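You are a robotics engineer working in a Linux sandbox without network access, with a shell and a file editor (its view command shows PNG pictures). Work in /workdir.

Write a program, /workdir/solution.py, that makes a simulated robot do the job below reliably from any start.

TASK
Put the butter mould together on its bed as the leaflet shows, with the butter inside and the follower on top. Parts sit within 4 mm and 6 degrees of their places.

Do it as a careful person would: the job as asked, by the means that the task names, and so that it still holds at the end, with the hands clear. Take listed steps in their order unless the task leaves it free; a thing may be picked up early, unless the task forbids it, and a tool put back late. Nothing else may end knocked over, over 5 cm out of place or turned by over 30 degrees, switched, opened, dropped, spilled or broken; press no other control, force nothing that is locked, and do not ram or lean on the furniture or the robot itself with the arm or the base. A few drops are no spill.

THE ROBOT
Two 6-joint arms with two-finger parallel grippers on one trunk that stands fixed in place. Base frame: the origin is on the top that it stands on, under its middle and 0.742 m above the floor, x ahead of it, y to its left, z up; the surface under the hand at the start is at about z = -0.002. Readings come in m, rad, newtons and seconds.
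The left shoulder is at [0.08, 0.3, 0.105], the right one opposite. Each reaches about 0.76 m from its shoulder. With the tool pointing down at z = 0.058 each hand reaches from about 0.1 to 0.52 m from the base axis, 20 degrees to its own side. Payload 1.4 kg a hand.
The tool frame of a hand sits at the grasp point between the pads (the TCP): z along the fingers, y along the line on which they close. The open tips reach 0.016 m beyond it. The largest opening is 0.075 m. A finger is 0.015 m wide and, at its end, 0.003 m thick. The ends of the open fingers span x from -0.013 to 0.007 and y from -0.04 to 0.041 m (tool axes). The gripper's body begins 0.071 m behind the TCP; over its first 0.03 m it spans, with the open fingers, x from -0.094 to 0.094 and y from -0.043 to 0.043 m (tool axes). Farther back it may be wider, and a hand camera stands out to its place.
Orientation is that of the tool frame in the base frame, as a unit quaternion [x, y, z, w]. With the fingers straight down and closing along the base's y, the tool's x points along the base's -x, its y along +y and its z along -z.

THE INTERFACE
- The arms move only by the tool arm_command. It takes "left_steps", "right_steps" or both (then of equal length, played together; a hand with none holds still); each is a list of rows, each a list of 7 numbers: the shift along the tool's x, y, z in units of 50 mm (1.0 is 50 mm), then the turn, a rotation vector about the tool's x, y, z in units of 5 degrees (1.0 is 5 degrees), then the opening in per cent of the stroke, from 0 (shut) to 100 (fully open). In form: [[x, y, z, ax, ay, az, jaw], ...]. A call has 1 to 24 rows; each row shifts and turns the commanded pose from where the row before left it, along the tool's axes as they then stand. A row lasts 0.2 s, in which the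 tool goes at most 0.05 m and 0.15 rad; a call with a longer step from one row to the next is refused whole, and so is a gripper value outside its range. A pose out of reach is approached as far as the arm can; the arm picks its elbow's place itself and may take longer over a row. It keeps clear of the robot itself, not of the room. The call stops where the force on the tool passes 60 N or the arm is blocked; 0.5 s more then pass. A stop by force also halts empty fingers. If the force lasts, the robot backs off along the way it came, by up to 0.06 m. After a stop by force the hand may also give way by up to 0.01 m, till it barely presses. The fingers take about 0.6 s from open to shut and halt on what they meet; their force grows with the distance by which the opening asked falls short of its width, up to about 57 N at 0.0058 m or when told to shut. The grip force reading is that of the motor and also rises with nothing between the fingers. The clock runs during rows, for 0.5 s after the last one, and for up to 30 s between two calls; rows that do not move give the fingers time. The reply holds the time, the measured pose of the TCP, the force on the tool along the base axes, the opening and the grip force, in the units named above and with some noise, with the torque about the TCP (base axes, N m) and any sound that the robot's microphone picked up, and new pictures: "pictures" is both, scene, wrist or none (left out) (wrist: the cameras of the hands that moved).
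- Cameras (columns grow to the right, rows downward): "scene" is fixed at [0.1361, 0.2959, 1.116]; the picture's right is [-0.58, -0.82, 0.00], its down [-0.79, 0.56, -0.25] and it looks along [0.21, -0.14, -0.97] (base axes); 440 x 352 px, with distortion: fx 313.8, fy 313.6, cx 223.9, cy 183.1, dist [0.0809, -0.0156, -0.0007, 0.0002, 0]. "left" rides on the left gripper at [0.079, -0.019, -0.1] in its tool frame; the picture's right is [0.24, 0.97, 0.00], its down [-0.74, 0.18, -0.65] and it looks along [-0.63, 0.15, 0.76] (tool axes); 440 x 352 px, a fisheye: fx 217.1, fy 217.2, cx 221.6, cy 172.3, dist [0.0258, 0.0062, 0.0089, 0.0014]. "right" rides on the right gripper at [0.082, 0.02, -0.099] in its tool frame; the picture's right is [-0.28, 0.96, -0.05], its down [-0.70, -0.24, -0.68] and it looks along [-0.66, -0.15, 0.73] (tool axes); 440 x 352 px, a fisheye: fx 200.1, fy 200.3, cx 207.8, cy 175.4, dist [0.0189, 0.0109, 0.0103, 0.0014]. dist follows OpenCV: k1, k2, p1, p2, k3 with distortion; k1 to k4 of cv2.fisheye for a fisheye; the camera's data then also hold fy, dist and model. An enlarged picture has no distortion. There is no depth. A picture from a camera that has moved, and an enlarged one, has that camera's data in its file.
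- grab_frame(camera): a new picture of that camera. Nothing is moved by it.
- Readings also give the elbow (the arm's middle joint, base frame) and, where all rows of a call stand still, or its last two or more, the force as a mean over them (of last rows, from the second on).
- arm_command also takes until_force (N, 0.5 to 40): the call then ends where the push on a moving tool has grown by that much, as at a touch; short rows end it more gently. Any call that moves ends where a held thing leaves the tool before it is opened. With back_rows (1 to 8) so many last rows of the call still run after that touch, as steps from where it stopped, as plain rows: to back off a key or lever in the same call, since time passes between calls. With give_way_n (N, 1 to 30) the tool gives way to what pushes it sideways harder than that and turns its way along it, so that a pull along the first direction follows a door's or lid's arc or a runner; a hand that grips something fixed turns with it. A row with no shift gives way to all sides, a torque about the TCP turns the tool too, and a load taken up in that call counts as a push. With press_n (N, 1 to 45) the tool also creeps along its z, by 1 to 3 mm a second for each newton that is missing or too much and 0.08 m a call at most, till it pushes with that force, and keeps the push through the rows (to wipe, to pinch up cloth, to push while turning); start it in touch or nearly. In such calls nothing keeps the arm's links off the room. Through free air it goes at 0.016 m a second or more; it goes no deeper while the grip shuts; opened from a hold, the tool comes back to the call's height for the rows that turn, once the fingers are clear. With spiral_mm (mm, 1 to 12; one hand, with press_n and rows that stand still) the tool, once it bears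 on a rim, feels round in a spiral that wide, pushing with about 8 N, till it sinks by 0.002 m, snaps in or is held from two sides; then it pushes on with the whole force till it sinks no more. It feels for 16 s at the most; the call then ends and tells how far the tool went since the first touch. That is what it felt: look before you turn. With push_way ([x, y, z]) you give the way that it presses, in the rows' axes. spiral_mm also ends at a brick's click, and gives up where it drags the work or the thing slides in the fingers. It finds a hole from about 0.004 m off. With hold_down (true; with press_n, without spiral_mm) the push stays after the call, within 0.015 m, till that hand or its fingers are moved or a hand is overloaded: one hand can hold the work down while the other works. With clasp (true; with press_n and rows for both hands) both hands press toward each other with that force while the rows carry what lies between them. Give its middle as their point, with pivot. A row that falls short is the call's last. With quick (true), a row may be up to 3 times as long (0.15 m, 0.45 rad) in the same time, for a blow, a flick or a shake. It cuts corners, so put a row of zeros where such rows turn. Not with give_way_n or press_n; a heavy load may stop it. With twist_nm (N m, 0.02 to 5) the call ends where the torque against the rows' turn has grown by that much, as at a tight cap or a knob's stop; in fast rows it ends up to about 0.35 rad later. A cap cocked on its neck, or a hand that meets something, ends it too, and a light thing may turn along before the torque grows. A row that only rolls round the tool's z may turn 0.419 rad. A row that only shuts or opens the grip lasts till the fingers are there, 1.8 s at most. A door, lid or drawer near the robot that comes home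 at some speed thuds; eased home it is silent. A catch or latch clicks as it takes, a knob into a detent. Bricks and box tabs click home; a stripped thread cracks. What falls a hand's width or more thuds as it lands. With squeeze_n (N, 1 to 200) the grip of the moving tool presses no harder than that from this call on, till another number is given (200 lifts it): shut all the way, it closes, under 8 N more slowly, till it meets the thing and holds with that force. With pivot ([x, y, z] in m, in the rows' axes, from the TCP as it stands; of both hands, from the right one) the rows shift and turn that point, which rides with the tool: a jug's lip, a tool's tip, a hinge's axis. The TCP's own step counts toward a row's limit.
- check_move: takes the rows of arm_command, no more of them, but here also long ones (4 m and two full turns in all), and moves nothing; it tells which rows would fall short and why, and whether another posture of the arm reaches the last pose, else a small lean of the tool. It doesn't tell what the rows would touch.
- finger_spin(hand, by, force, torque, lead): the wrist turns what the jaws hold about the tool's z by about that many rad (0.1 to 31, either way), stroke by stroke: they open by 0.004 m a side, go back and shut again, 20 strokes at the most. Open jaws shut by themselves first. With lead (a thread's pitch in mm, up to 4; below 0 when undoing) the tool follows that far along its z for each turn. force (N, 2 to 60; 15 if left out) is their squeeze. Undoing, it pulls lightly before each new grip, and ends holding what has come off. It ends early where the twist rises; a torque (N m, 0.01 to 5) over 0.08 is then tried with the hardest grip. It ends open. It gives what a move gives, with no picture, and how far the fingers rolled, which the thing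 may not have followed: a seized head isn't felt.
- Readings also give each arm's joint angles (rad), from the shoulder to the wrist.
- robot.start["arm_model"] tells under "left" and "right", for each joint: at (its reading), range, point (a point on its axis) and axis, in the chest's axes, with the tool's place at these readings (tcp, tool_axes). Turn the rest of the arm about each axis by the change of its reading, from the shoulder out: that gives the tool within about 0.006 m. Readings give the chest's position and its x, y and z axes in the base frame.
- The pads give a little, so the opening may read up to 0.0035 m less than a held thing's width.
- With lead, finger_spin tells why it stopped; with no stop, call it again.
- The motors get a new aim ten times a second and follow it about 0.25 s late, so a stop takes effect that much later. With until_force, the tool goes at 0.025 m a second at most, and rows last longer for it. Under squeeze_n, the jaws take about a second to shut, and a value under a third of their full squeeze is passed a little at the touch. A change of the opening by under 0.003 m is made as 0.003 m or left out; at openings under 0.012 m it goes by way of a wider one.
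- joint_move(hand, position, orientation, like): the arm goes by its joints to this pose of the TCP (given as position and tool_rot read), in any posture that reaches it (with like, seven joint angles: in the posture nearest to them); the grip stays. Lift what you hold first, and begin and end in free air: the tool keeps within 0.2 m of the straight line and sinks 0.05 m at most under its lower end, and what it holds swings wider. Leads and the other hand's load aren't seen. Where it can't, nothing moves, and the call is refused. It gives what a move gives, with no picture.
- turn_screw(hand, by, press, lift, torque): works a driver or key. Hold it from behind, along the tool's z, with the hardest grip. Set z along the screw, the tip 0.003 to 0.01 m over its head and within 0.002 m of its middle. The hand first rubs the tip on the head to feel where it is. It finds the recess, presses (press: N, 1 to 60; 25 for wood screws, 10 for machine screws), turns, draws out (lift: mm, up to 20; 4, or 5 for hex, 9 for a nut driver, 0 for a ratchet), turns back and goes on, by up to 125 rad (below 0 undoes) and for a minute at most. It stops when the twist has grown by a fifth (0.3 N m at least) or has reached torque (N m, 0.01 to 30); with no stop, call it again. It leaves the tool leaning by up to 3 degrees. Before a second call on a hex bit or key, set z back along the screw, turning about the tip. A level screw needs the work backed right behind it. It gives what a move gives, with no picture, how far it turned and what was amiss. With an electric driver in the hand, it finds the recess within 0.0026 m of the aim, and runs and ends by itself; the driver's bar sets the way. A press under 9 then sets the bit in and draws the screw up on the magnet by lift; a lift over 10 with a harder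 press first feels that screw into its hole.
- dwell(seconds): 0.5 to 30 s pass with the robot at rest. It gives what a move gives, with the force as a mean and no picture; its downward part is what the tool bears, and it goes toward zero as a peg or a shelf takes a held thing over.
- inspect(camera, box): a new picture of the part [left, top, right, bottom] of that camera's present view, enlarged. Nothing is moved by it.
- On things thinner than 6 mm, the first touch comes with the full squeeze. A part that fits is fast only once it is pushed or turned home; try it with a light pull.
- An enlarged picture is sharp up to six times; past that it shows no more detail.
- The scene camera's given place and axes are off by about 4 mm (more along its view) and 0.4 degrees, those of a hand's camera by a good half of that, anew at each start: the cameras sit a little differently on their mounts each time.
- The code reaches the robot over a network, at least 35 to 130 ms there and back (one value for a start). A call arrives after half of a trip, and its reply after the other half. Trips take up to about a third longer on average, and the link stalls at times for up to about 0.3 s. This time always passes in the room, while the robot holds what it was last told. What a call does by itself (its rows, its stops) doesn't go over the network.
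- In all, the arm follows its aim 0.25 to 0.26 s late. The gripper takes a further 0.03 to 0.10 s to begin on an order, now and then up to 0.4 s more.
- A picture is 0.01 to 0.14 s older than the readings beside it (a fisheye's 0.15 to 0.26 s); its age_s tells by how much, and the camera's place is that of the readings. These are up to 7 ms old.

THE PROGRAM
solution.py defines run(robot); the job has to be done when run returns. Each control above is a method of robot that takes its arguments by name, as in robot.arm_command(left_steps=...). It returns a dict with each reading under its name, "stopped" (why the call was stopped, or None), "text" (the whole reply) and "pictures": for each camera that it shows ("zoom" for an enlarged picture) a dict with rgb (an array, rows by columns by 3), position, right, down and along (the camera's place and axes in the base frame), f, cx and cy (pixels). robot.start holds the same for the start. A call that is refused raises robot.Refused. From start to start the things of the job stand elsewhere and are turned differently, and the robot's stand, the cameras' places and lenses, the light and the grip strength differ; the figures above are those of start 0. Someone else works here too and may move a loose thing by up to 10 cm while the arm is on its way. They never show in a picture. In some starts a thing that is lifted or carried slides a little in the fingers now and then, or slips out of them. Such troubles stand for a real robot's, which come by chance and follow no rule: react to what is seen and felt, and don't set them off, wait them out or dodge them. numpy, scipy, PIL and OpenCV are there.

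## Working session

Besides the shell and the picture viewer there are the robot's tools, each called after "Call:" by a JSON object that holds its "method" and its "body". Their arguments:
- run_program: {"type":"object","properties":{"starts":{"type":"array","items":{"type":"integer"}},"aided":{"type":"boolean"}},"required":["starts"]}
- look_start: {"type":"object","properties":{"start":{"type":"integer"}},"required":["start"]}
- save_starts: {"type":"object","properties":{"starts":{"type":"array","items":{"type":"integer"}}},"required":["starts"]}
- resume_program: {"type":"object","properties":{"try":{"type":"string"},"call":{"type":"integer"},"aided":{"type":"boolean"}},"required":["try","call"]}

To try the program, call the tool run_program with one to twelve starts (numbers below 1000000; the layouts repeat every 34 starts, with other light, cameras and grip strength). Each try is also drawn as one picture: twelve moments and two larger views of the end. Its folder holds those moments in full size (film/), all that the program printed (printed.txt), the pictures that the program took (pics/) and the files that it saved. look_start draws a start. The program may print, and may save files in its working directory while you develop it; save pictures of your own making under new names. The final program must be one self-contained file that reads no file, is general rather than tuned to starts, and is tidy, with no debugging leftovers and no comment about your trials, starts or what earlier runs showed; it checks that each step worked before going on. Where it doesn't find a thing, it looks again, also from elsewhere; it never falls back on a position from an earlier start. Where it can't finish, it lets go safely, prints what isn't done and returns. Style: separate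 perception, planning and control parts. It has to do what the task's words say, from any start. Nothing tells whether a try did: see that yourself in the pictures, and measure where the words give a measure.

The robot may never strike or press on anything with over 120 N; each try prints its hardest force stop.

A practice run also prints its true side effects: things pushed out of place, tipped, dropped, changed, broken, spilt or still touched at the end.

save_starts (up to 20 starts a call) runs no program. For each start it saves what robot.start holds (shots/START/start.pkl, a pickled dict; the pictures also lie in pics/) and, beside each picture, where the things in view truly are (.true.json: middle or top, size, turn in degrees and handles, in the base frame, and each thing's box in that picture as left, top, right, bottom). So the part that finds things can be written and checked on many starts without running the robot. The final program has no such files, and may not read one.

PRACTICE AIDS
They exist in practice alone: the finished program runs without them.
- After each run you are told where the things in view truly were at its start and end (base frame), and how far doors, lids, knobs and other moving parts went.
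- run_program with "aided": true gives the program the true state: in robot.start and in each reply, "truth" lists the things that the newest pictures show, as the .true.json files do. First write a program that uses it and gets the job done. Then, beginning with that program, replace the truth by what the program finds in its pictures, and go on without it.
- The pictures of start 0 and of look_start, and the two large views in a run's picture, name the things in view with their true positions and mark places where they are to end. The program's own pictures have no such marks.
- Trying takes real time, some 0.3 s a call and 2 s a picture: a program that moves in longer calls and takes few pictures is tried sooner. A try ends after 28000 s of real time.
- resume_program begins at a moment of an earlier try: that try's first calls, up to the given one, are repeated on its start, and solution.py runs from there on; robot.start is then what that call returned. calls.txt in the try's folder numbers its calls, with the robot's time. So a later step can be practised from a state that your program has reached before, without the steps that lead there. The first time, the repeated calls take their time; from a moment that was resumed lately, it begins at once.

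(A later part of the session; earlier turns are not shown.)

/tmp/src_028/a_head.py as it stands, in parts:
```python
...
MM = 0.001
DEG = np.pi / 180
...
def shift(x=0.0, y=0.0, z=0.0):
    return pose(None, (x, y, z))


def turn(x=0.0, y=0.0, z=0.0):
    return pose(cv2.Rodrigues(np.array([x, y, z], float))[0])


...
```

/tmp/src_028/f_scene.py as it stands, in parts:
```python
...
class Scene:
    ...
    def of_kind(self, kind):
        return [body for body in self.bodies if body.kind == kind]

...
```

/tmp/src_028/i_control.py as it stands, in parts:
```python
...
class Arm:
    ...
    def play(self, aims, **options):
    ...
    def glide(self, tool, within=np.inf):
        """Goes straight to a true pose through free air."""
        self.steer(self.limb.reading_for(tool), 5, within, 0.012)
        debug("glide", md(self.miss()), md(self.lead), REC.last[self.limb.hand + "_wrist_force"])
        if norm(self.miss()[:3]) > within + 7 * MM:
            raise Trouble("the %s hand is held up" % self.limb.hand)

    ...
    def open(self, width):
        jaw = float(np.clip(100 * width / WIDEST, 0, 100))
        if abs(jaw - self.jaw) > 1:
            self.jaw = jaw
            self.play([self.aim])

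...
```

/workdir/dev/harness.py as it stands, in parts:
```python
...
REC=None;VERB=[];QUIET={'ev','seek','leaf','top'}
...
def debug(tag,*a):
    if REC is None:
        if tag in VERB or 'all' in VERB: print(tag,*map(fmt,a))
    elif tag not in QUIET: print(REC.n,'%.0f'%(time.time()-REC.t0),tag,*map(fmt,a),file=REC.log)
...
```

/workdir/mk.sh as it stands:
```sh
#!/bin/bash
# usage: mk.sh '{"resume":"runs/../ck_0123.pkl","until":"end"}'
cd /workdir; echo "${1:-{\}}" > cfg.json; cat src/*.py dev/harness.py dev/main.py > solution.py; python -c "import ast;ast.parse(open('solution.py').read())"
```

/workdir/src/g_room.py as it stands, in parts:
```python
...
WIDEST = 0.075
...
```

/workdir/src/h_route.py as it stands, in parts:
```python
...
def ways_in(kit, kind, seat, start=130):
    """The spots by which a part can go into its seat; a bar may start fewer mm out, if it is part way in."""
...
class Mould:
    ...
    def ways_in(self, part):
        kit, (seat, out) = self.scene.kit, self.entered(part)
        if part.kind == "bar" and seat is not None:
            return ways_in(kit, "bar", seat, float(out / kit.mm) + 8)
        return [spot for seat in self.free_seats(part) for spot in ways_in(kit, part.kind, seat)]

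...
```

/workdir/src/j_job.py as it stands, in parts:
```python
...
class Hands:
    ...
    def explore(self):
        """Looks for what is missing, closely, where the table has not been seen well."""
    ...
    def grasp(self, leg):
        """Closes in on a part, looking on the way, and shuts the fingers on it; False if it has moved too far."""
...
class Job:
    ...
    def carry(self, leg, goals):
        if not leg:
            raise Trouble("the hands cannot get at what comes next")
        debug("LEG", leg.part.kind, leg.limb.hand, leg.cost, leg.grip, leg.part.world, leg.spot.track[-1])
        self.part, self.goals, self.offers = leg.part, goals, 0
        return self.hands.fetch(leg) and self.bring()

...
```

Call:
{"method": "run_program", "body": {"starts": [365,343,351,371], "aided": true}}

```text
start 365: the program ran to its end; ended at 281 s after 194 calls; force stops 0; side effects: bm butter broken; picture: runs/031_start365/film.png
truly, at the start (base frame, m): long mould side middle [0.456, 0.035, 0.035], turned -116.0 degrees; short mould end middle [0.426, 0.108, 0.031], turned 64.0 degrees; tie bar middle [0.283, -0.215, 0.01], turned 168.0 degrees; brass pin middle [0.265, -0.014, 0.005], turned 18.0 degrees; long mould side middle [0.499, 0.015, 0.035], turned -116.0 degrees; short mould end middle [0.38, 0.013, 0.031], turned 62.0 degrees; tie bar middle [0.182, -0.117, 0.01], turned 98.0 degrees; brass pin middle [0.108, 0.068, 0.005], turned -114.0 degrees; butter pat middle [0.499, 0.297, 0.028], turned -18.0 degrees; knobbed follower middle [0.247, 0.438, 0.024], turned 114.0 degrees; marble slab middle [0.452, 0.282, 0.002], turned -121.0 degrees; buttermilk jug middle [0.343, -0.508, 0.103], turned 119.0 degrees; board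 holder middle [0.451, 0.038, 0.007], turned -116.0 degrees; butter mould leaflet middle [0.778, 0.26, 0.128], turned -115.0 degrees; pin holder middle [0.165, 0.009, 0.014], turned -152.0 degrees
truly, at the end (base frame, m): long mould side middle [0.456, 0.035, 0.035], turned -116.0 degrees; short mould end middle [0.426, 0.108, 0.031], turned 64.0 degrees; tie bar middle [0.283, -0.215, 0.01], turned 168.0 degrees; brass pin middle [0.265, -0.014, 0.005], turned 18.0 degrees; long mould side middle [0.499, 0.015, 0.035], turned -116.0 degrees; short mould end middle [0.38, 0.013, 0.031], turned 62.0 degrees; tie bar middle [0.182, -0.117, 0.01], turned 98.0 degrees; brass pin middle [0.108, 0.068, 0.005], turned -114.0 degrees; butter pat middle [0.499, 0.298, 0.028], turned -18.0 degrees; buttermilk jug middle [0.343, -0.508, 0.103], turned 119.0 degrees; marble slab middle [0.452, 0.282, 0.002], turned -121.0 degrees; pin holder middle [0.165, 0.009, 0.014], turned -152.0 degrees; board holder middle [0.451, 0.038, 0.007], turned -116.0 degrees
w 50.8 open 72.8
s2 6.2/8.0/7.7N 7.1/7.1/4.7N 7.2/7.2/4.6N 7.4/7.4/5.1N 7.4/7.4/5.2N
s3 7.4/7.4/5.3N 7.4/7.4/5.0N 7.4/7.4/5.1N 7.4/7.4/5.3N 8.7/8.7/6.6N
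p2.5 2.4/2.4/0.1N 2.4/2.4/0.1N 2.4/2.4/0.0N 2.4/2.4/0.0N 2.4/2.4/0.0N
s4p4 5.4/5.4/0.1N 5.1/5.1/0.0N 4.9/4.9/0.0N 4.7/4.7/0.1N 4.7/4.7/0.0N
s5p4 2.7/2.7/0.0N 4.7/4.7/0.0N 4.7/4.7/0.1N 2.7/2.7/0.1N 4.7/4.7/0.0N
s4 8.0/8.0/4.9N 7.2/7.2/3.5N 7.6/7.6/4.3N 7.8/7.8/4.6N 8.0/8.0/4.4N
s5near 7.2/7.2/3.1N 7.6/7.6/4.0N 9.2/9.2/8.2N 8.3/8.3/5.0N 9.2/9.2/8.5N
s5 8.3/8.3/4.9N 9.6/9.6/8.0N 9.0/9.0/5.4N 9.6/9.6/6.8N 9.6/9.6/7.7N
Not in place: side, end, bar, pin, butter, follower.

start 343: the program ran to its end; ended at 136 s after 108 calls; force stops 0; side effects: none; picture: runs/031_start343/film.png
truly, at the start (base frame, m): long mould side middle [0.465, 0.093, 0.032], turned -98.0 degrees; short mould end middle [0.409, 0.159, 0.028], turned -98.0 degrees; tie bar middle [0.395, -0.252, 0.005], turned -83.0 degrees; brass pin middle [0.397, -0.158, -0.001], turned 79.0 degrees; long mould side middle [0.518, 0.086, 0.032], turned -98.0 degrees; short mould end middle [0.393, 0.044, 0.028], turned 82.0 degrees; tie bar middle [0.422, -0.079, 0.005], turned 75.0 degrees; brass pin middle [0.249, -0.069, -0.001], turned 73.0 degrees; butter pat middle [0.448, 0.305, 0.024], turned -100.0 degrees; knobbed follower middle [0.308, 0.368, 0.02], turned -72.0 degrees; marble slab middle [0.427, 0.369, -0.004], turned -100.0 degrees; buttermilk jug middle [0.542, -0.431, 0.097], turned 55.0 degrees; board holder middle [0.459, 0.094, 0.002], turned -98.0 degrees; butter mould leaflet middle [0.722, 0.387, 0.123], turned -99.0 degrees; pin holder middle [0.123, -0.028, 0.015], turned -104.0 degrees
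truly, at the end (base frame, m): long mould side middle [0.465, 0.093, 0.032], turned -98.0 degrees; short mould end middle [0.409, 0.159, 0.028], turned -98.0 degrees; tie bar middle [0.395, -0.252, 0.005], turned -83.0 degrees; brass pin middle [0.397, -0.158, -0.001], turned 79.0 degrees; long mould side middle [0.518, 0.086, 0.032], turned -98.0 degrees; short mould end middle [0.393, 0.044, 0.028], turned 82.0 degrees; tie bar middle [0.422, -0.079, 0.005], turned 75.0 degrees; brass pin middle [0.249, -0.069, -0.001], turned 73.0 degrees; butter pat middle [0.337, 0.474, 0.016], turned 15.0 degrees; knobbed follower middle [0.308, 0.368, 0.02], turned -72.0 degrees; marble slab middle [0.427, 0.369, -0.004], turned -100.0 degrees; buttermilk jug middle [0.542, -0.431, 0.097], turned 55.0 degrees; pin holder middle [0.123, -0.028, 0.015], turned -104.0 degrees
w 55.6 open 75.0
s2 1.0/1.0/1.8N 1.2/1.2/2.2N 1.2/1.2/2.1N 1.0/1.0/2.5N 2.2/2.2/4.4N
s3 1.2/1.2/2.4N 1.0/1.0/1.9N 1.2/1.2/2.0N 1.0/1.0/3.0N 1.2/1.2/2.3N
99 Trouble('stopped in row 2 (left hand): the held thing left the tool; the commanded pose is now the measured one')
Not in place: side, end, bar, pin, butter, follower.

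start 351: the program ran to its end; ended at 129 s after 94 calls; force stops 0; side effects: none; picture: runs/031_start351/film.png
truly, at the start (base frame, m): long mould side middle [0.521, 0.177, 0.032], turned -128.0 degrees; short mould end middle [0.505, 0.259, 0.028], turned 52.0 degrees; tie bar middle [0.352, -0.094, 0.006], turned -118.0 degrees; brass pin middle [0.169, 0.279, 0.001], turned 116.0 degrees; long mould side middle [0.56, 0.147, 0.032], turned -128.0 degrees; short mould end middle [0.438, 0.171, 0.028], turned 52.0 degrees; tie bar middle [0.387, 0.029, 0.006], turned 32.0 degrees; brass pin middle [0.282, 0.107, 0.001], turned 67.0 degrees; butter pat middle [0.322, 0.521, 0.017], turned 50.0 degrees; knobbed follower middle [0.585, 0.494, 0.025], turned -177.0 degrees; buttermilk jug middle [0.408, -0.434, 0.099], turned 22.0 degrees; board holder middle [0.516, 0.181, 0.003], turned -128.0 degrees; marble slab middle [0.496, 0.438, -0.002], turned -90.0 degrees; pin holder middle [0.182, 0.119, 0.016], turned -88.0 degrees; butter mould leaflet middle [0.822, 0.452, 0.136], turned -117.0 degrees
truly, at the end (base frame, m): long mould side middle [0.521, 0.177, 0.032], turned -128.0 degrees; short mould end middle [0.505, 0.259, 0.028], turned 52.0 degrees; tie bar middle [0.352, -0.094, 0.006], turned -118.0 degrees; brass pin middle [0.169, 0.279, 0.001], turned 116.0 degrees; long mould side middle [0.56, 0.147, 0.032], turned -128.0 degrees; short mould end middle [0.438, 0.171, 0.028], turned 52.0 degrees; tie bar middle [0.387, 0.029, 0.006], turned 32.0 degrees; brass pin middle [0.282, 0.107, 0.001], turned 67.0 degrees; butter pat middle [0.317, 0.452, 0.017], turned 76.0 degrees; knobbed follower middle [0.585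, 0.494, 0.025], turned -177.0 degrees; buttermilk jug middle [0.408, -0.434, 0.099], turned 22.0 degrees; marble slab middle [0.496, 0.438, -0.002], turned -90.0 degrees; board holder middle [0.516, 0.181, 0.003], turned -128.0 degrees; pin holder middle [0.182, 0.119, 0.016], turned -88.0 degrees
w 53.2 open 75.0
s2 1.6/1.6/3.1N 1.9/1.9/3.6N 1.6/1.6/2.8N 2.4/2.4/5.4N 1.9/1.9/3.2N
s3 1.6/1.6/3.2N 1.9/1.9/3.4N 1.6/1.6/2.8N 1.9/1.9/3.7N 1.6/1.6/2.8N
84 Trouble('stopped in row 3 (left hand): the held thing left the tool; the commanded pose is now the measured one')
Not in place: side, end, bar, pin, butter, follower.

start 371: the program ran to its end; ended at 126 s after 99 calls; force stops 0; side effects: none; picture: runs/031_start371/film.png
truly, at the start (base frame, m): long mould side middle [0.508, 0.051, 0.032], turned -154.0 degrees; short mould end middle [0.53, 0.128, 0.028], turned 26.0 degrees; tie bar middle [0.265, 0.024, 0.007], turned -143.0 degrees; brass pin middle [0.427, 0.381, 0.002], turned 102.0 degrees; long mould side middle [0.529, 0.007, 0.032], turned -154.0 degrees; short mould end middle [0.434, 0.082, 0.028], turned 26.0 degrees; tie bar middle [0.14, -0.047, 0.007], turned -125.0 degrees; brass pin middle [0.216, 0.293, 0.002], turned 147.0 degrees; butter pat middle [0.354, 0.496, 0.018], turned -50.0 degrees; knobbed follower middle [0.649, 0.319, 0.029], turned 85.0 degrees; marble slab middle [0.601, 0.277, -0.001], turned -107.0 degrees; buttermilk jug middle [0.171, -0.421, 0.1], turned 46.0 degrees; board holder middle [0.506, 0.056, 0.004], turned -154.0 degrees
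truly, at the end (base frame, m): long mould side middle [0.508, 0.051, 0.032], turned -154.0 degrees; short mould end middle [0.53, 0.128, 0.028], turned 26.0 degrees; tie bar middle [0.265, 0.024, 0.007], turned -143.0 degrees; brass pin middle [0.427, 0.381, 0.002], turned 102.0 degrees; long mould side middle [0.529, 0.007, 0.032], turned -154.0 degrees; short mould end middle [0.434, 0.082, 0.028], turned 26.0 degrees; tie bar middle [0.14, -0.047, 0.007], turned -125.0 degrees; brass pin middle [0.216, 0.293, 0.002], turned 147.0 degrees; butter pat middle [0.325, 0.442, 0.018], turned -148.0 degrees; knobbed follower middle [0.649, 0.319, 0.029], turned 85.0 degrees; buttermilk jug middle [0.171, -0.421, 0.1], turned 46.0 degrees; pin holder middle [0.172, 0.128, 0.011], turned -146.0 degrees; marble slab middle [0.601, 0.277, -0.001], turned -107.0 degrees; board holder middle [0.506, 0.056, 0.004], turned -154.0 degrees
w 51.8 open 73.8
s2 2.7/2.7/4.6N 1.4/1.4/2.0N 2.4/2.4/5.1N 1.9/1.9/2.5N 1.5/1.5/1.8N
s3 1.9/1.9/2.9N 1.5/1.5/2.2N 1.9/1.9/3.2N 1.5/1.5/1.7N 1.9/1.9/3.6N
90 Trouble('stopped in row 2 (left hand): the held thing left the tool; the commanded pose is now the measured one')
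Not in place: side, end, bar, pin, butter, follower.
```

```bash
cd /workdir && rm -rf runs/031*/pics; cat > dev/h_sq.py <<'E'
H=job.hands;S=job.scene
while not S.of_kind('butter'): H.explore()
p=S.of_kind('butter')[0];leg=job.planner.carry(p,job.mould.ways_in(p));arm=H.arms[leg.limb];w=leg.width;h=leg.limb.hand
class Done(Exception): pass
def st(): return '%.1f/%.1f'%((w-leg.limb.stance.opening)/MM,REC.last[h+'_finger_force'])
def trial(sq):
    j0=arm.jaw;rng=np.random.default_rng(0)
    for name,sq,after in (('i4',4,None),('i4+0',4,4),('i5',5,None)):
        o=[]
        for k in range(7):
          try:
            x=w+.003+rng.random()*.003;arm.open(x);o.append('|')
            for _ in range(6):
                x-=.0031;arm.jaw=100*x/WIDEST;arm.play([arm.aim]*2,squeeze_n=sq)
                if w-x>0: o.append('%.1f>'%((w-x)/MM)+st())
                if REC.last[h+'_finger_force']>2.7: break
            if after: arm.jaw=0.
            arm.play([arm.aim]*5);o.append(st())
          except Trouble: o.append('LEFT')
          arm.jaw=j0;arm.play([arm.aim])
        debug('SQ',name,*o)
    raise Done
arm.shut=trial
try:
    while not H.grasp(leg): leg=job.planner.carry(p,job.mould.ways_in(p))
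except Done: pass
E
./mk.sh '{"hook":"h_sq.py","steps":0}'; sed -n '/^class Limb/,/^class Cameras/p' src/f_scene.py
```

```text
class Limb:
    """What is known of one arm."""

    def __init__(self, hand, start):
        self.hand, self.held, self.load, self.width, self.stance = hand, None, 0.0, 0.0, None
        self.figure = Figure(hand, inverse(self.reading(start)) @ Picture.placed(start["pictures"][hand]))
        self.kin, self.calibration = self.figure.kin, Calibration(self.figure.kin)
        self.setbacks = []      # the postures in which steps have failed
        self.update(start)

    def reading(self, reply):
        return pose(Rotation.from_quat(reply[self.hand + "_tool_rot"]).as_matrix(), reply[self.hand + "_position"])

    def update(self, reply):
        read, opening, old = self.reading(reply), reply[self.hand + "_grip_width"], self.stance
        if not old or abs(opening - old.opening) > MM or norm(twist_between(old.read, read) * (1, 1, 1, 0.07, 0.07, 0.07)) > 0.4 * MM:
            self.stance = Stance(self, read, opening)
        if self.held:
            self.held.parent = self.stance

    @property
    def tool(self):
        return self.stance.local

    @property
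    def posture(self):
        return self.kin.solve(self.tool)

    @property
    def cargo(self):
        """Points of the held part in the tool's frame."""
        return apply(self.held.local, dots(self.held.shape)) if self.held else None

    def take(self, part):
        part.attach(self.stance)
        self.held, self.load, self.width = part, Kit.MASSES[part.kind] * (part.shape.mm / MM) ** 3, self.stance.opening

    def still_holds(self):
        return self.stance.opening > max(0.35 * self.width, 2.5 * MM)

    def let_go(self):
        if self.held:
            self.held.attach(None)
        self.held, self.load = None, 0.0

    def reading_for(self, tool):
        """What the motors will read when the tool is truly at this pose."""
        read = tool
        for _ in range(3):
            read = tool @ inverse(nudged(np.eye(4), self.calibration.error(read, self.load)[0]))
        return read


class Cameras:
```

Call:
{"method": "run_program", "body": {"starts": [365,343,351], "aided": true}}

```text
start 365: the program ran to its end; ended at 276 s after 240 calls; force stops 0; side effects: bm butter broken; picture: runs/032_start365/film.png
truly, at the start (base frame, m): long mould side middle [0.456, 0.035, 0.035], turned -116.0 degrees; short mould end middle [0.426, 0.108, 0.031], turned 64.0 degrees; tie bar middle [0.283, -0.215, 0.01], turned 168.0 degrees; brass pin middle [0.265, -0.014, 0.005], turned 18.0 degrees; long mould side middle [0.499, 0.015, 0.035], turned -116.0 degrees; short mould end middle [0.38, 0.013, 0.031], turned 62.0 degrees; tie bar middle [0.182, -0.117, 0.01], turned 98.0 degrees; brass pin middle [0.108, 0.068, 0.005], turned -114.0 degrees; butter pat middle [0.499, 0.297, 0.028], turned -18.0 degrees; knobbed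 follower middle [0.247, 0.438, 0.024], turned 114.0 degrees; marble slab middle [0.452, 0.282, 0.002], turned -121.0 degrees; buttermilk jug middle [0.343, -0.508, 0.103], turned 119.0 degrees; board holder middle [0.451, 0.038, 0.007], turned -116.0 degrees; butter mould leaflet middle [0.778, 0.26, 0.128], turned -115.0 degrees; pin holder middle [0.165, 0.009, 0.014], turned -152.0 degrees
truly, at the end (base frame, m): long mould side middle [0.456, 0.035, 0.035], turned -116.0 degrees; short mould end middle [0.426, 0.108, 0.031], turned 64.0 degrees; tie bar middle [0.283, -0.215, 0.01], turned 168.0 degrees; brass pin middle [0.265, -0.014, 0.005], turned 18.0 degrees; long mould side middle [0.499, 0.015, 0.035], turned -116.0 degrees; short mould end middle [0.38, 0.013, 0.031], turned 62.0 degrees; tie bar middle [0.182, -0.117, 0.01], turned 98.0 degrees; brass pin middle [0.108, 0.068, 0.005], turned -114.0 degrees; butter pat middle [0.499, 0.298, 0.028], turned -18.0 degrees; buttermilk jug middle [0.343, -0.508, 0.103], turned 119.0 degrees; marble slab middle [0.452, 0.282, 0.002], turned -121.0 degrees; pin holder middle [0.165, 0.009, 0.014], turned -152.0 degrees; board holder middle [0.451, 0.038, 0.007], turned -116.0 degrees
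Not in place: side, end, bar, pin, butter, follower.

start 343: the program ran to its end; ended at 268 s after 238 calls; force stops 0; side effects: bm butter broken; picture: runs/032_start343/film.png
truly, at the start (base frame, m): long mould side middle [0.465, 0.093, 0.032], turned -98.0 degrees; short mould end middle [0.409, 0.159, 0.028], turned -98.0 degrees; tie bar middle [0.395, -0.252, 0.005], turned -83.0 degrees; brass pin middle [0.397, -0.158, -0.001], turned 79.0 degrees; long mould side middle [0.518, 0.086, 0.032], turned -98.0 degrees; short mould end middle [0.393, 0.044, 0.028], turned 82.0 degrees; tie bar middle [0.422, -0.079, 0.005], turned 75.0 degrees; brass pin middle [0.249, -0.069, -0.001], turned 73.0 degrees; butter pat middle [0.448, 0.305, 0.024], turned -100.0 degrees; knobbed follower middle [0.308, 0.368, 0.02], turned -72.0 degrees; marble slab middle [0.427, 0.369, -0.004], turned -100.0 degrees; buttermilk jug middle [0.542, -0.431, 0.097], turned 55.0 degrees; board holder middle [0.459, 0.094, 0.002], turned -98.0 degrees; butter mould leaflet middle [0.722, 0.387, 0.123], turned -99.0 degrees; pin holder middle [0.123, -0.028, 0.015], turned -104.0 degrees
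truly, at the end (base frame, m): long mould side middle [0.465, 0.093, 0.032], turned -98.0 degrees; short mould end middle [0.409, 0.159, 0.028], turned -98.0 degrees; tie bar middle [0.395, -0.252, 0.005], turned -83.0 degrees; brass pin middle [0.397, -0.158, -0.001], turned 79.0 degrees; long mould side middle [0.518, 0.086, 0.032], turned -98.0 degrees; short mould end middle [0.393, 0.044, 0.028], turned 82.0 degrees; tie bar middle [0.422, -0.079, 0.005], turned 75.0 degrees; brass pin middle [0.249, -0.069, -0.001], turned 73.0 degrees; butter pat middle [0.448, 0.307, 0.024], turned -100.0 degrees; knobbed follower middle [0.308, 0.368, 0.02], turned -72.0 degrees; marble slab middle [0.427, 0.369, -0.004], turned -100.0 degrees; buttermilk jug middle [0.542, -0.431, 0.097], turned 55.0 degrees; pin holder middle [0.123, -0.028, 0.015], turned -104.0 degrees
Not in place: side, end, bar, pin, butter, follower.

start 351: the program ran to its end; ended at 240 s after 195 calls; force stops 0; side effects: bm butter broken; picture: runs/032_start351/film.png
truly, at the start (base frame, m): long mould side middle [0.521, 0.177, 0.032], turned -128.0 degrees; short mould end middle [0.505, 0.259, 0.028], turned 52.0 degrees; tie bar middle [0.352, -0.094, 0.006], turned -118.0 degrees; brass pin middle [0.169, 0.279, 0.001], turned 116.0 degrees; long mould side middle [0.56, 0.147, 0.032], turned -128.0 degrees; short mould end middle [0.438, 0.171, 0.028], turned 52.0 degrees; tie bar middle [0.387, 0.029, 0.006], turned 32.0 degrees; brass pin middle [0.282, 0.107, 0.001], turned 67.0 degrees; butter pat middle [0.322, 0.521, 0.017], turned 50.0 degrees; knobbed follower middle [0.585, 0.494, 0.025], turned -177.0 degrees; buttermilk jug middle [0.408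, -0.434, 0.099], turned 22.0 degrees; board holder middle [0.516, 0.181, 0.003], turned -128.0 degrees; marble slab middle [0.496, 0.438, -0.002], turned -90.0 degrees; pin holder middle [0.182, 0.119, 0.016], turned -88.0 degrees; butter mould leaflet middle [0.822, 0.452, 0.136], turned -117.0 degrees
truly, at the end (base frame, m): long mould side middle [0.521, 0.177, 0.032], turned -128.0 degrees; short mould end middle [0.505, 0.259, 0.028], turned 52.0 degrees; tie bar middle [0.352, -0.094, 0.006], turned -118.0 degrees; brass pin middle [0.169, 0.279, 0.001], turned 116.0 degrees; long mould side middle [0.56, 0.147, 0.032], turned -128.0 degrees; short mould end middle [0.438, 0.171, 0.028], turned 52.0 degrees; tie bar middle [0.387, 0.029, 0.006], turned 32.0 degrees; brass pin middle [0.282, 0.107, 0.001], turned 67.0 degrees; butter pat middle [0.321, 0.522, 0.017], turned 50.0 degrees; knobbed follower middle [0.585, 0.494, 0.025], turned -177.0 degrees; buttermilk jug middle [0.408, -0.434, 0.099], turned 22.0 degrees; marble slab middle [0.496, 0.438, -0.002], turned -90.0 degrees; board holder middle [0.516, 0.181, 0.003], turned -128.0 degrees; pin holder middle [0.182, 0.119, 0.016], turned -88.0 degrees
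Not in place: side, end, bar, pin, butter, follower.
```

```bash
cd /workdir && rm -rf runs/032*/pics; grep -h SQ runs/032*/log.txt | cut -d' ' -f4-
```

```text
i4 | LEFT | 2.4>1.8/3.6 1.8/3.4 | 3.1>1.4/1.9 6.2>1.4/2.4 9.3>1.4/2.7 12.4>1.4/2.3 15.5>1.4/3.0 1.4/2.1 | 0.1>1.0/1.8 LEFT | 0.8>2.5/0.0 3.9>5.2/1.0 7.0>6.6/2.5 LEFT | 0.5>-0.4/0.1 3.6>2.6/0.0 6.7>5.7/0.1 9.8>9.5/0.1 12.9>12.1/2.5 LEFT | 1.4>0.9/0.0 4.5>3.8/0.1 7.6>6.8/0.0 10.7>9.8/0.2 13.8>12.2/2.8 12.2/2.4
i4+0 | 1.0>2.6/0.0 4.1>5.7/0.1 7.2>8.6/0.0 10.3>11.3/1.1 LEFT | 1.6>2.6/0.1 4.7>3.6/0.0 7.8>6.6/0.0 10.9>9.5/0.1 14.0>13.7/0.1 15.9/3.9 | 0.4>2.0/0.1 3.5>5.0/0.1 6.6>6.0/0.1 9.7>9.0/0.1 12.8>12.1/0.0 16.7/5.7 | 0.8>-0.2/0.1 3.9>2.6/0.1 7.0>8.6/0.1 10.1>8.6/0.1 13.2>12.6/0.0 17.0/8.1 | 0.1>1.0/0.0 3.2>4.1/0.0 6.3>7.9/0.0 9.4>11.0/0.1 12.5>11.0/0.1 LEFT | 0.6>-0.4/0.0 3.7>2.6/0.0 6.8>5.7/0.0 9.9>11.4/0.0 13.0>14.5/0.0 17.0/8.0 | 3.1>1.8/0.0 6.2>7.8/0.0 9.3>10.8/0.1 12.4>13.8/0.1 15.5>16.7/6.3 16.7/5.8
i5 | 1.0>2.5/0.0 4.1>5.5/0.0 7.2>8.6/0.0 10.3>11.4/0.0 13.4>14.3/0.3 14.3/0.2 | 2.7>2.6/0.1 5.8>6.6/0.2 8.9>9.5/0.0 12.0>12.6/0.0 15.1>15.3/1.5 15.3/1.7 | 0.6>1.5/0.1 3.7>2.6/0.0 6.8>5.7/0.1 9.9>8.6/0.2 13.0>14.5/0.3 14.5/0.1 | 1.6>1.5/0.0 4.7>4.6/0.1 7.8>8.6/0.0 10.9>11.6/0.0 14.0>14.5/0.5 14.5/1.1 | 2.3>2.6/0.1 5.4>5.7/0.1 8.5>8.6/0.1 11.6>11.6/0.0 14.7>14.5/0.5 14.5/0.2 | 1.9>1.5/0.0 5.0>4.6/0.1 8.1>7.6/0.1 11.2>11.6/0.0 14.3>14.5/0.5 14.5/1.0 | 0.0>1.4/0.1 3.1>4.4/0.0 6.2>7.4/0.0 9.3>10.5/0.1 12.4>13.4/0.2 15.5>15.8/2.6 15.8/3.3
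i4 | 1.3>0.9/1.6 4.4>3.2/6.7 3.2/5.8 | LEFT | 3.1>4.1/9.2 4.1/8.5 | 0.1>0.0/0.2 3.2>2.3/3.7 2.3/3.1 | 0.8>0.6/0.0 3.9>2.6/4.4 2.6/4.3 | 0.5>0.0/0.1 3.6>2.3/3.5 2.3/4.0 | 1.4>2.1/2.7 4.5>2.1/2.6 7.6>2.1/2.2 10.7>2.1/2.5 13.8>4.7/20.9 4.7/6.9
i4+0 | 1.0>0.0/0.0 4.1>3.5/2.9 3.5/3.2 | 1.6>0.6/0.0 4.7>3.8/3.7 3.8/3.8 | 0.4>2.1/0.2 LEFT | 0.8>-0.8/0.1 3.9>3.2/2.6 7.0>3.2/3.1 3.2/2.5 | 0.1>0.3/0.0 LEFT | 0.6>2.1/0.4 3.7>3.2/2.6 6.8>3.2/2.9 3.2/2.8 | 3.1>4.1/4.1 4.1/4.5
i5 | 1.0>2.1/0.6 LEFT | 2.7>3.2/0.1 5.8>6.7/1.6 8.9>9.0/0.1 12.0>11.6/3.4 11.6/3.0 | 0.6>-0.8/0.1 3.7>2.3/0.0 6.8>8.4/0.1 9.9>10.8/1.8 LEFT | 1.6>1.8/0.0 4.7>5.0/0.1 7.8>7.9/0.0 10.9>10.8/0.0 14.0>14.0/0.1 14.0/0.1 | 2.3>1.8/0.1 5.4>5.0/0.2 8.5>9.0/0.0 11.6>11.9/0.1 14.7>14.8/1.2 14.8/2.0 | 1.9>2.1/0.1 5.0>5.0/0.1 8.1>8.2/0.1 11.2>11.1/0.0 14.3>14.2/0.0 14.2/0.1 | 0.0>-0.8/0.1 3.1>2.1/0.0 6.2>6.1/0.1 9.3>9.0/0.2 12.4>12.2/0.0 15.5>16.9/10.4 16.9/10.8
i4 | 1.3>1.5/2.0 LEFT | 2.4>2.7/0.1 5.5>5.8/0.1 LEFT | 3.1>2.4/0.1 6.2>5.3/0.1 9.3>9.9/6.3 9.9/6.3 | 0.1>-1.0/0.1 3.2>2.9/0.1 6.3>6.0/0.0 LEFT | 0.8>-0.3/0.0 3.9>5.6/0.1 7.0>8.3/2.1 10.1>10.8/13.6 10.8/13.3 | 0.5>0.9/0.1 3.6>3.8/0.1 6.7>6.9/0.0 9.8>9.2/4.4 9.2/4.1 | 1.4>2.7/0.0 4.5>5.8/0.0 7.6>8.5/2.1 LEFT
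i4+0 | 1.0>2.2/0.0 4.1>5.3/0.1 7.2>8.1/0.0 10.3>11.2/0.1 13.4>13.7/2.4 15.2/8.1 | 1.6>3.3/0.1 4.7>6.2/0.1 7.8>9.2/0.0 10.9>9.2/0.1 14.0>15.0/6.4 15.0/6.3 | 0.4>1.8/0.0 3.5>4.9/0.1 6.6>8.0/0.1 9.7>10.8/0.1 12.8>13.5/2.2 15.2/6.8 | 0.8>2.0/0.0 3.9>5.1/0.0 7.0>8.1/0.0 10.1>11.0/0.1 13.2>13.7/1.8 15.0/7.3 | 0.1>-1.0/0.1 3.2>4.9/0.1 6.3>8.0/0.0 9.4>10.8/0.1 12.5>13.5/1.5 15.6>15.7/0.1 18.2/3.0 | 0.6>-0.7/0.1 3.7>4.4/0.1 6.8>7.2/0.0 9.9>10.3/0.1 13.0>13.4/0.0 18.6/3.5 | 3.1>2.6/0.1 6.2>5.6/0.0 9.3>8.7/0.1 12.4>11.6/0.1 15.5>17.1/0.0 19.5/8.5
i5 | 1.0>2.6/0.1 4.1>5.6/0.0 7.2>8.7/0.1 10.3>11.6/0.1 13.4>14.6/0.0 14.6/0.0 | 2.7>3.5/0.2 5.8>6.5/0.1 8.9>9.6/0.1 12.0>12.5/0.2 15.1>15.5/0.0 15.5/0.2 | 0.6>-0.5/0.1 3.7>2.6/0.0 6.8>5.4/0.1 9.9>9.6/0.0 13.0>12.5/0.0 12.5/0.0 | 1.6>1.5/0.1 4.7>5.4/0.0 7.8>8.5/0.1 10.9>12.5/0.0 14.0>15.5/0.0 15.5/0.0 | 2.3>2.6/0.0 5.4>5.4/0.0 8.5>8.5/0.0 11.6>11.6/0.2 14.7>14.4/0.0 14.4/0.0 | 1.9>2.6/0.1 5.0>5.4/0.1 8.1>8.5/0.0 11.2>11.6/0.0 14.3>14.4/0.0 14.4/0.0 | 0.0>1.5/0.0 3.1>4.5/0.0 6.2>7.4/0.0 9.3>10.5/0.0 12.4>13.5/0.0 15.5>16.4/0.1 16.4/0.1
```

```bash
cd /workdir && cat > dev/h_sq.py <<'E'
H=job.hands;S=job.scene
while not S.of_kind('butter'): H.explore()
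p=S.of_kind('butter')[0];leg=job.planner.carry(p,job.mould.ways_in(p));arm=H.arms[leg.limb];w=leg.width;h=leg.limb.hand
class Done(Exception): pass
def st(): return '%.1f/%.0f'%((w-leg.limb.stance.opening)/MM,REC.last[h+'_finger_force'])
def trial(sq):
    j0=arm.jaw;T=leg.limb.tool
    for name,sq,pre,off in (('preset3+off',3,3,1),('reset3',3,200,0),('preset5+off',5,5,1),('reset5',5,200,0)):
        o=[];ts=[]
        for k in range(12):
          try:
            arm.jaw=j0;arm.play([arm.aim],squeeze_n=pre)
            if off: arm.glide(T@shift(y=.002*(-1)**k)@turn(z=1.5*DEG*(-1)**(k//2)))
            t=REC.t;arm.jaw=0.;arm.play([arm.aim],squeeze_n=sq);ts.append(REC.t-t);a=leg.limb.stance.opening;arm.play([arm.aim]*3)
            o.append(('(%.0f)'%((w-a)/MM) if a-leg.limb.stance.opening>.0005 else '')+st())
          except Trouble: o.append('LEFT')
        debug('SQ',name,*o,'t',np.median(ts))
    arm.jaw=j0;arm.play([arm.aim])
    raise Done
arm.shut=trial
try:
    while not H.grasp(leg): leg=job.planner.carry(p,job.mould.ways_in(p))
except Done: pass
E
./mk.sh '{"hook":"h_sq.py","steps":0}'
```

```text
(no output)
```

Call:
{"method": "run_program", "body": {"starts": [365,343,351], "aided": true}}

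```text
start 365: the program ran to its end; ended at 340 s after 235 calls; force stops 0; side effects: bm butter broken; picture: runs/033_start365/film.png
truly, at the start (base frame, m): long mould side middle [0.456, 0.035, 0.035], turned -116.0 degrees; short mould end middle [0.426, 0.108, 0.031], turned 64.0 degrees; tie bar middle [0.283, -0.215, 0.01], turned 168.0 degrees; brass pin middle [0.265, -0.014, 0.005], turned 18.0 degrees; long mould side middle [0.499, 0.015, 0.035], turned -116.0 degrees; short mould end middle [0.38, 0.013, 0.031], turned 62.0 degrees; tie bar middle [0.182, -0.117, 0.01], turned 98.0 degrees; brass pin middle [0.108, 0.068, 0.005], turned -114.0 degrees; butter pat middle [0.499, 0.297, 0.028], turned -18.0 degrees; knobbed follower middle [0.247, 0.438, 0.024], turned 114.0 degrees; marble slab middle [0.452, 0.282, 0.002], turned -121.0 degrees; buttermilk jug middle [0.343, -0.508, 0.103], turned 119.0 degrees; board holder middle [0.451, 0.038, 0.007], turned -116.0 degrees; butter mould leaflet middle [0.778, 0.26, 0.128], turned -115.0 degrees; pin holder middle [0.165, 0.009, 0.014], turned -152.0 degrees
truly, at the end (base frame, m): long mould side middle [0.456, 0.035, 0.035], turned -116.0 degrees; short mould end middle [0.426, 0.108, 0.031], turned 64.0 degrees; tie bar middle [0.283, -0.215, 0.01], turned 168.0 degrees; brass pin middle [0.265, -0.014, 0.005], turned 18.0 degrees; long mould side middle [0.499, 0.015, 0.035], turned -116.0 degrees; short mould end middle [0.38, 0.013, 0.031], turned 62.0 degrees; tie bar middle [0.182, -0.117, 0.01], turned 98.0 degrees; brass pin middle [0.108, 0.068, 0.005], turned -114.0 degrees; butter pat middle [0.488, 0.299, 0.028], turned -16.0 degrees; knobbed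 follower middle [0.247, 0.438, 0.024], turned 114.0 degrees; buttermilk jug middle [0.343, -0.508, 0.103], turned 119.0 degrees; marble slab middle [0.452, 0.282, 0.002], turned -121.0 degrees; pin holder middle [0.165, 0.009, 0.014], turned -152.0 degrees; board holder middle [0.451, 0.038, 0.007], turned -116.0 degrees
Not in place: side, end, bar, pin, butter, follower.

start 343: the program ran to its end; ended at 306 s after 234 calls; force stops 0; side effects: none; picture: runs/033_start343/film.png
truly, at the start (base frame, m): long mould side middle [0.465, 0.093, 0.032], turned -98.0 degrees; short mould end middle [0.409, 0.159, 0.028], turned -98.0 degrees; tie bar middle [0.395, -0.252, 0.005], turned -83.0 degrees; brass pin middle [0.397, -0.158, -0.001], turned 79.0 degrees; long mould side middle [0.518, 0.086, 0.032], turned -98.0 degrees; short mould end middle [0.393, 0.044, 0.028], turned 82.0 degrees; tie bar middle [0.422, -0.079, 0.005], turned 75.0 degrees; brass pin middle [0.249, -0.069, -0.001], turned 73.0 degrees; butter pat middle [0.448, 0.305, 0.024], turned -100.0 degrees; knobbed follower middle [0.308, 0.368, 0.02], turned -72.0 degrees; marble slab middle [0.427, 0.369, -0.004], turned -100.0 degrees; buttermilk jug middle [0.542, -0.431, 0.097], turned 55.0 degrees; board holder middle [0.459, 0.094, 0.002], turned -98.0 degrees; butter mould leaflet middle [0.722, 0.387, 0.123], turned -99.0 degrees; pin holder middle [0.123, -0.028, 0.015], turned -104.0 degrees
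truly, at the end (base frame, m): long mould side middle [0.465, 0.093, 0.032], turned -98.0 degrees; short mould end middle [0.409, 0.159, 0.028], turned -98.0 degrees; tie bar middle [0.395, -0.252, 0.005], turned -83.0 degrees; brass pin middle [0.397, -0.158, -0.001], turned 79.0 degrees; long mould side middle [0.518, 0.086, 0.032], turned -98.0 degrees; short mould end middle [0.393, 0.044, 0.028], turned 82.0 degrees; tie bar middle [0.422, -0.079, 0.005], turned 75.0 degrees; brass pin middle [0.249, -0.069, -0.001], turned 73.0 degrees; butter pat middle [0.447, 0.318, 0.024], turned -99.0 degrees; knobbed follower middle [0.308, 0.368, 0.02], turned -72.0 degrees; marble slab middle [0.427, 0.369, -0.004], turned -100.0 degrees; buttermilk jug middle [0.542, -0.431, 0.097], turned 55.0 degrees; pin holder middle [0.123, -0.028, 0.015], turned -104.0 degrees
Not in place: side, end, bar, pin, butter, follower.

start 351: the program ran to its end; ended at 318 s after 226 calls; force stops 0; side effects: none; picture: runs/033_start351/film.png
truly, at the start (base frame, m): long mould side middle [0.521, 0.177, 0.032], turned -128.0 degrees; short mould end middle [0.505, 0.259, 0.028], turned 52.0 degrees; tie bar middle [0.352, -0.094, 0.006], turned -118.0 degrees; brass pin middle [0.169, 0.279, 0.001], turned 116.0 degrees; long mould side middle [0.56, 0.147, 0.032], turned -128.0 degrees; short mould end middle [0.438, 0.171, 0.028], turned 52.0 degrees; tie bar middle [0.387, 0.029, 0.006], turned 32.0 degrees; brass pin middle [0.282, 0.107, 0.001], turned 67.0 degrees; butter pat middle [0.322, 0.521, 0.017], turned 50.0 degrees; knobbed follower middle [0.585, 0.494, 0.025], turned -177.0 degrees; buttermilk jug middle [0.408, -0.434, 0.099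], turned 22.0 degrees; board holder middle [0.516, 0.181, 0.003], turned -128.0 degrees; marble slab middle [0.496, 0.438, -0.002], turned -90.0 degrees; pin holder middle [0.182, 0.119, 0.016], turned -88.0 degrees; butter mould leaflet middle [0.822, 0.452, 0.136], turned -117.0 degrees
truly, at the end (base frame, m): long mould side middle [0.521, 0.177, 0.032], turned -128.0 degrees; short mould end middle [0.505, 0.259, 0.028], turned 52.0 degrees; tie bar middle [0.352, -0.094, 0.006], turned -118.0 degrees; brass pin middle [0.169, 0.279, 0.001], turned 116.0 degrees; long mould side middle [0.56, 0.147, 0.032], turned -128.0 degrees; short mould end middle [0.438, 0.171, 0.028], turned 52.0 degrees; tie bar middle [0.387, 0.029, 0.006], turned 32.0 degrees; brass pin middle [0.282, 0.107, 0.001], turned 67.0 degrees; butter pat middle [0.322, 0.519, 0.017], turned 52.0 degrees; knobbed follower middle [0.585, 0.494, 0.025], turned -177.0 degrees; buttermilk jug middle [0.408, -0.434, 0.099], turned 22.0 degrees; marble slab middle [0.496, 0.438, -0.002], turned -90.0 degrees; board holder middle [0.516, 0.181, 0.003], turned -128.0 degrees; pin holder middle [0.182, 0.119, 0.016], turned -88.0 degrees
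Not in place: side, end, bar, pin, butter, follower.
```

```bash
cd /workdir && rm -rf runs/033*/pics; grep -h SQ runs/033*/log.txt | cut -d' ' -f4-
```

```text
preset3+off 1.0/3 2.0/4 2.0/4 2.0/4 1.7/5 1.8/4 1.8/4 2.0/4 (2)4.6/20 3.9/4 4.6/6 3.9/3 t 2.15
reset3 4.6/6 3.9/4 4.6/6 3.9/4 4.1/4 3.9/3 4.1/4 3.9/4 4.1/4 4.1/4 3.9/4 4.1/3 t 2.30
preset5+off 3.6/5 3.9/3 4.1/4 4.6/5 3.3/4 3.9/4 4.6/5 3.8/4 3.3/6 3.8/4 4.6/6 3.9/4 t 2.15
reset5 4.1/4 4.1/4 4.1/4 3.9/4 4.1/4 3.9/4 4.1/4 4.1/4 4.1/4 4.1/5 3.8/4 4.1/3 t 2.25
preset3+off 1.5/4 2.3/6 2.1/5 1.5/4 2.1/5 2.1/5 1.2/3 2.1/5 2.1/6 1.2/3 2.1/5 2.1/4 t 2.25
reset3 2.1/5 1.5/3 1.8/4 1.5/3 1.8/4 1.5/3 1.8/3 1.5/2 1.8/4 1.5/3 1.8/3 1.5/3 t 2.40
preset5+off 2.1/6 1.5/4 1.5/5 2.3/6 1.5/3 (4)5.3/8 4.7/6 4.4/4 5.0/6 4.1/4 4.7/5 4.4/4 t 2.40
reset5 4.4/4 4.7/6 4.4/4 4.4/4 4.4/4 4.4/5 4.4/4 4.4/4 5.0/7 4.4/4 4.4/5 4.4/5 t 2.55
preset3+off (3)8.3/0 7.8/7 7.6/6 7.4/6 (7)8.5/7 8.0/3 8.1/4 8.3/5 (9)9.2/7 8.7/3 9.6/6 8.3/2 t 2.70
reset3 9.8/7 8.3/2 10.3/7 9.9/6 9.8/6 9.8/6 9.8/6 9.8/5 9.8/5 9.8/6 10.5/6 9.9/6 t 2.80
preset5+off 9.4/6 10.8/7 10.5/6 10.7/8 10.1/7 10.5/6 9.9/3 10.5/6 9.8/8 10.5/6 10.5/5 10.5/5 t 2.95
reset5 10.8/8 10.1/4 10.3/4 10.5/4 10.8/7 10.7/6 10.5/6 9.8/3 10.7/6 11.6/8 10.5/4 (11)11.6/9 t 2.95
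```

```bash
cd /workdir && python - <<'E'
s=open('dev/h_sq.py').read()
a=s.index("    for name,sq,pre,off");b=s.index("    arm.jaw=j0;arm.play([arm.aim])\n    raise")
s=s[:a]+'''    rng=np.random.default_rng(1);j1=min(100*(w+.009)/WIDEST,100.)
    for name,sq in (('pat3',3),('pat4',4)):
        o=[];ts=[]
        for k in range(20):
          try:
            arm.jaw=j0;arm.play([arm.aim])
            arm.glide(T@shift(y=.001*(-1)**k)@turn(z=1.*DEG*(-1)**(k//2)))
            t=REC.t;r=REC.arm_command(**{h+'_steps':[[0,0,0,0,0,0,j] for j in (0,j1,0,j1)]},squeeze_n=5);ts.append(REC.t-t)
            if r['stopped']: o.append('PATLEFT')
            arm.jaw=0.;arm.play([arm.aim],squeeze_n=sq);a=leg.limb.stance.opening;arm.play([arm.aim]*6)
            o.append(('(%.0f)'%((w-a)/MM) if a-leg.limb.stance.opening>.0005 else '')+st())
          except Trouble: o.append('LEFT')
        debug('SQ',name,*o,'t',np.median(ts))
'''+s[b:]
s=s.replace("%.1f/%.0f","%.1f/%.1f")
open('dev/h_sq.py','w').write(s)
E
./mk.sh '{"hook":"h_sq.py","steps":0}'
```

```text
(no output)
```

Call:
{"method": "run_program", "body": {"starts": [365,343,351], "aided": true}}

```text
start 365: the program ran to its end; ended at 464 s after 266 calls; force stops 0; side effects: bm butter broken; picture: runs/034_start365/film.png
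truly, at the start (base frame, m): long mould side middle [0.456, 0.035, 0.035], turned -116.0 degrees; short mould end middle [0.426, 0.108, 0.031], turned 64.0 degrees; tie bar middle [0.283, -0.215, 0.01], turned 168.0 degrees; brass pin middle [0.265, -0.014, 0.005], turned 18.0 degrees; long mould side middle [0.499, 0.015, 0.035], turned -116.0 degrees; short mould end middle [0.38, 0.013, 0.031], turned 62.0 degrees; tie bar middle [0.182, -0.117, 0.01], turned 98.0 degrees; brass pin middle [0.108, 0.068, 0.005], turned -114.0 degrees; butter pat middle [0.499, 0.297, 0.028], turned -18.0 degrees; knobbed follower middle [0.247, 0.438, 0.024], turned 114.0 degrees; marble slab middle [0.452, 0.282, 0.002], turned -121.0 degrees; buttermilk jug middle [0.343, -0.508, 0.103], turned 119.0 degrees; board holder middle [0.451, 0.038, 0.007], turned -116.0 degrees; butter mould leaflet middle [0.778, 0.26, 0.128], turned -115.0 degrees; pin holder middle [0.165, 0.009, 0.014], turned -152.0 degrees
truly, at the end (base frame, m): long mould side middle [0.456, 0.035, 0.035], turned -116.0 degrees; short mould end middle [0.426, 0.108, 0.031], turned 64.0 degrees; tie bar middle [0.283, -0.215, 0.01], turned 168.0 degrees; brass pin middle [0.265, -0.014, 0.005], turned 18.0 degrees; long mould side middle [0.499, 0.015, 0.035], turned -116.0 degrees; short mould end middle [0.38, 0.013, 0.031], turned 62.0 degrees; tie bar middle [0.182, -0.117, 0.01], turned 98.0 degrees; brass pin middle [0.108, 0.068, 0.005], turned -114.0 degrees; butter pat middle [0.48, 0.301, 0.028], turned -18.0 degrees; buttermilk jug middle [0.343, -0.508, 0.103], turned 119.0 degrees; marble slab middle [0.452, 0.282, 0.002], turned -121.0 degrees; pin holder middle [0.165, 0.009, 0.014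], turned -152.0 degrees; board holder middle [0.451, 0.038, 0.007], turned -116.0 degrees
Not in place: side, end, bar, pin, butter, follower.

start 343: the program ran to its end; ended at 461 s after 265 calls; force stops 0; side effects: bm butter broken; picture: runs/034_start343/film.png
truly, at the start (base frame, m): long mould side middle [0.465, 0.093, 0.032], turned -98.0 degrees; short mould end middle [0.409, 0.159, 0.028], turned -98.0 degrees; tie bar middle [0.395, -0.252, 0.005], turned -83.0 degrees; brass pin middle [0.397, -0.158, -0.001], turned 79.0 degrees; long mould side middle [0.518, 0.086, 0.032], turned -98.0 degrees; short mould end middle [0.393, 0.044, 0.028], turned 82.0 degrees; tie bar middle [0.422, -0.079, 0.005], turned 75.0 degrees; brass pin middle [0.249, -0.069, -0.001], turned 73.0 degrees; butter pat middle [0.448, 0.305, 0.024], turned -100.0 degrees; knobbed follower middle [0.308, 0.368, 0.02], turned -72.0 degrees; marble slab middle [0.427, 0.369, -0.004], turned -100.0 degrees; buttermilk jug middle [0.542, -0.431, 0.097], turned 55.0 degrees; board holder middle [0.459, 0.094, 0.002], turned -98.0 degrees; butter mould leaflet middle [0.722, 0.387, 0.123], turned -99.0 degrees; pin holder middle [0.123, -0.028, 0.015], turned -104.0 degrees
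truly, at the end (base frame, m): long mould side middle [0.465, 0.093, 0.032], turned -98.0 degrees; short mould end middle [0.409, 0.159, 0.028], turned -98.0 degrees; tie bar middle [0.395, -0.252, 0.005], turned -83.0 degrees; brass pin middle [0.397, -0.158, -0.001], turned 79.0 degrees; long mould side middle [0.518, 0.086, 0.032], turned -98.0 degrees; short mould end middle [0.393, 0.044, 0.028], turned 82.0 degrees; tie bar middle [0.422, -0.079, 0.005], turned 75.0 degrees; brass pin middle [0.249, -0.069, -0.001], turned 73.0 degrees; butter pat middle [0.451, 0.336, 0.024], turned -100.0 degrees; knobbed follower middle [0.308, 0.368, 0.02], turned -72.0 degrees; marble slab middle [0.427, 0.369, -0.004], turned -100.0 degrees; buttermilk jug middle [0.542, -0.431, 0.097], turned 55.0 degrees; pin holder middle [0.123, -0.028, 0.015], turned -104.0 degrees
Not in place: side, end, bar, pin, butter, follower.

start 351: the program ran to its end; ended at 466 s after 260 calls; force stops 0; side effects: bm butter broken; picture: runs/034_start351/film.png
truly, at the start (base frame, m): long mould side middle [0.521, 0.177, 0.032], turned -128.0 degrees; short mould end middle [0.505, 0.259, 0.028], turned 52.0 degrees; tie bar middle [0.352, -0.094, 0.006], turned -118.0 degrees; brass pin middle [0.169, 0.279, 0.001], turned 116.0 degrees; long mould side middle [0.56, 0.147, 0.032], turned -128.0 degrees; short mould end middle [0.438, 0.171, 0.028], turned 52.0 degrees; tie bar middle [0.387, 0.029, 0.006], turned 32.0 degrees; brass pin middle [0.282, 0.107, 0.001], turned 67.0 degrees; butter pat middle [0.322, 0.521, 0.017], turned 50.0 degrees; knobbed follower middle [0.585, 0.494, 0.025], turned -177.0 degrees; buttermilk jug middle [0.408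, -0.434, 0.099], turned 22.0 degrees; board holder middle [0.516, 0.181, 0.003], turned -128.0 degrees; marble slab middle [0.496, 0.438, -0.002], turned -90.0 degrees; pin holder middle [0.182, 0.119, 0.016], turned -88.0 degrees; butter mould leaflet middle [0.822, 0.452, 0.136], turned -117.0 degrees
truly, at the end (base frame, m): long mould side middle [0.521, 0.177, 0.032], turned -128.0 degrees; short mould end middle [0.505, 0.259, 0.028], turned 52.0 degrees; tie bar middle [0.352, -0.094, 0.006], turned -118.0 degrees; brass pin middle [0.169, 0.279, 0.001], turned 116.0 degrees; long mould side middle [0.56, 0.147, 0.032], turned -128.0 degrees; short mould end middle [0.438, 0.171, 0.028], turned 52.0 degrees; tie bar middle [0.387, 0.029, 0.006], turned 32.0 degrees; brass pin middle [0.282, 0.107, 0.001], turned 67.0 degrees; butter pat middle [0.321, 0.519, 0.017], turned 51.0 degrees; knobbed follower middle [0.585, 0.494, 0.025], turned -177.0 degrees; buttermilk jug middle [0.408, -0.434, 0.099], turned 22.0 degrees; marble slab middle [0.496, 0.438, -0.002], turned -90.0 degrees; board holder middle [0.516, 0.181, 0.003], turned -128.0 degrees; pin holder middle [0.182, 0.119, 0.016], turned -88.0 degrees
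Not in place: side, end, bar, pin, butter, follower.
```

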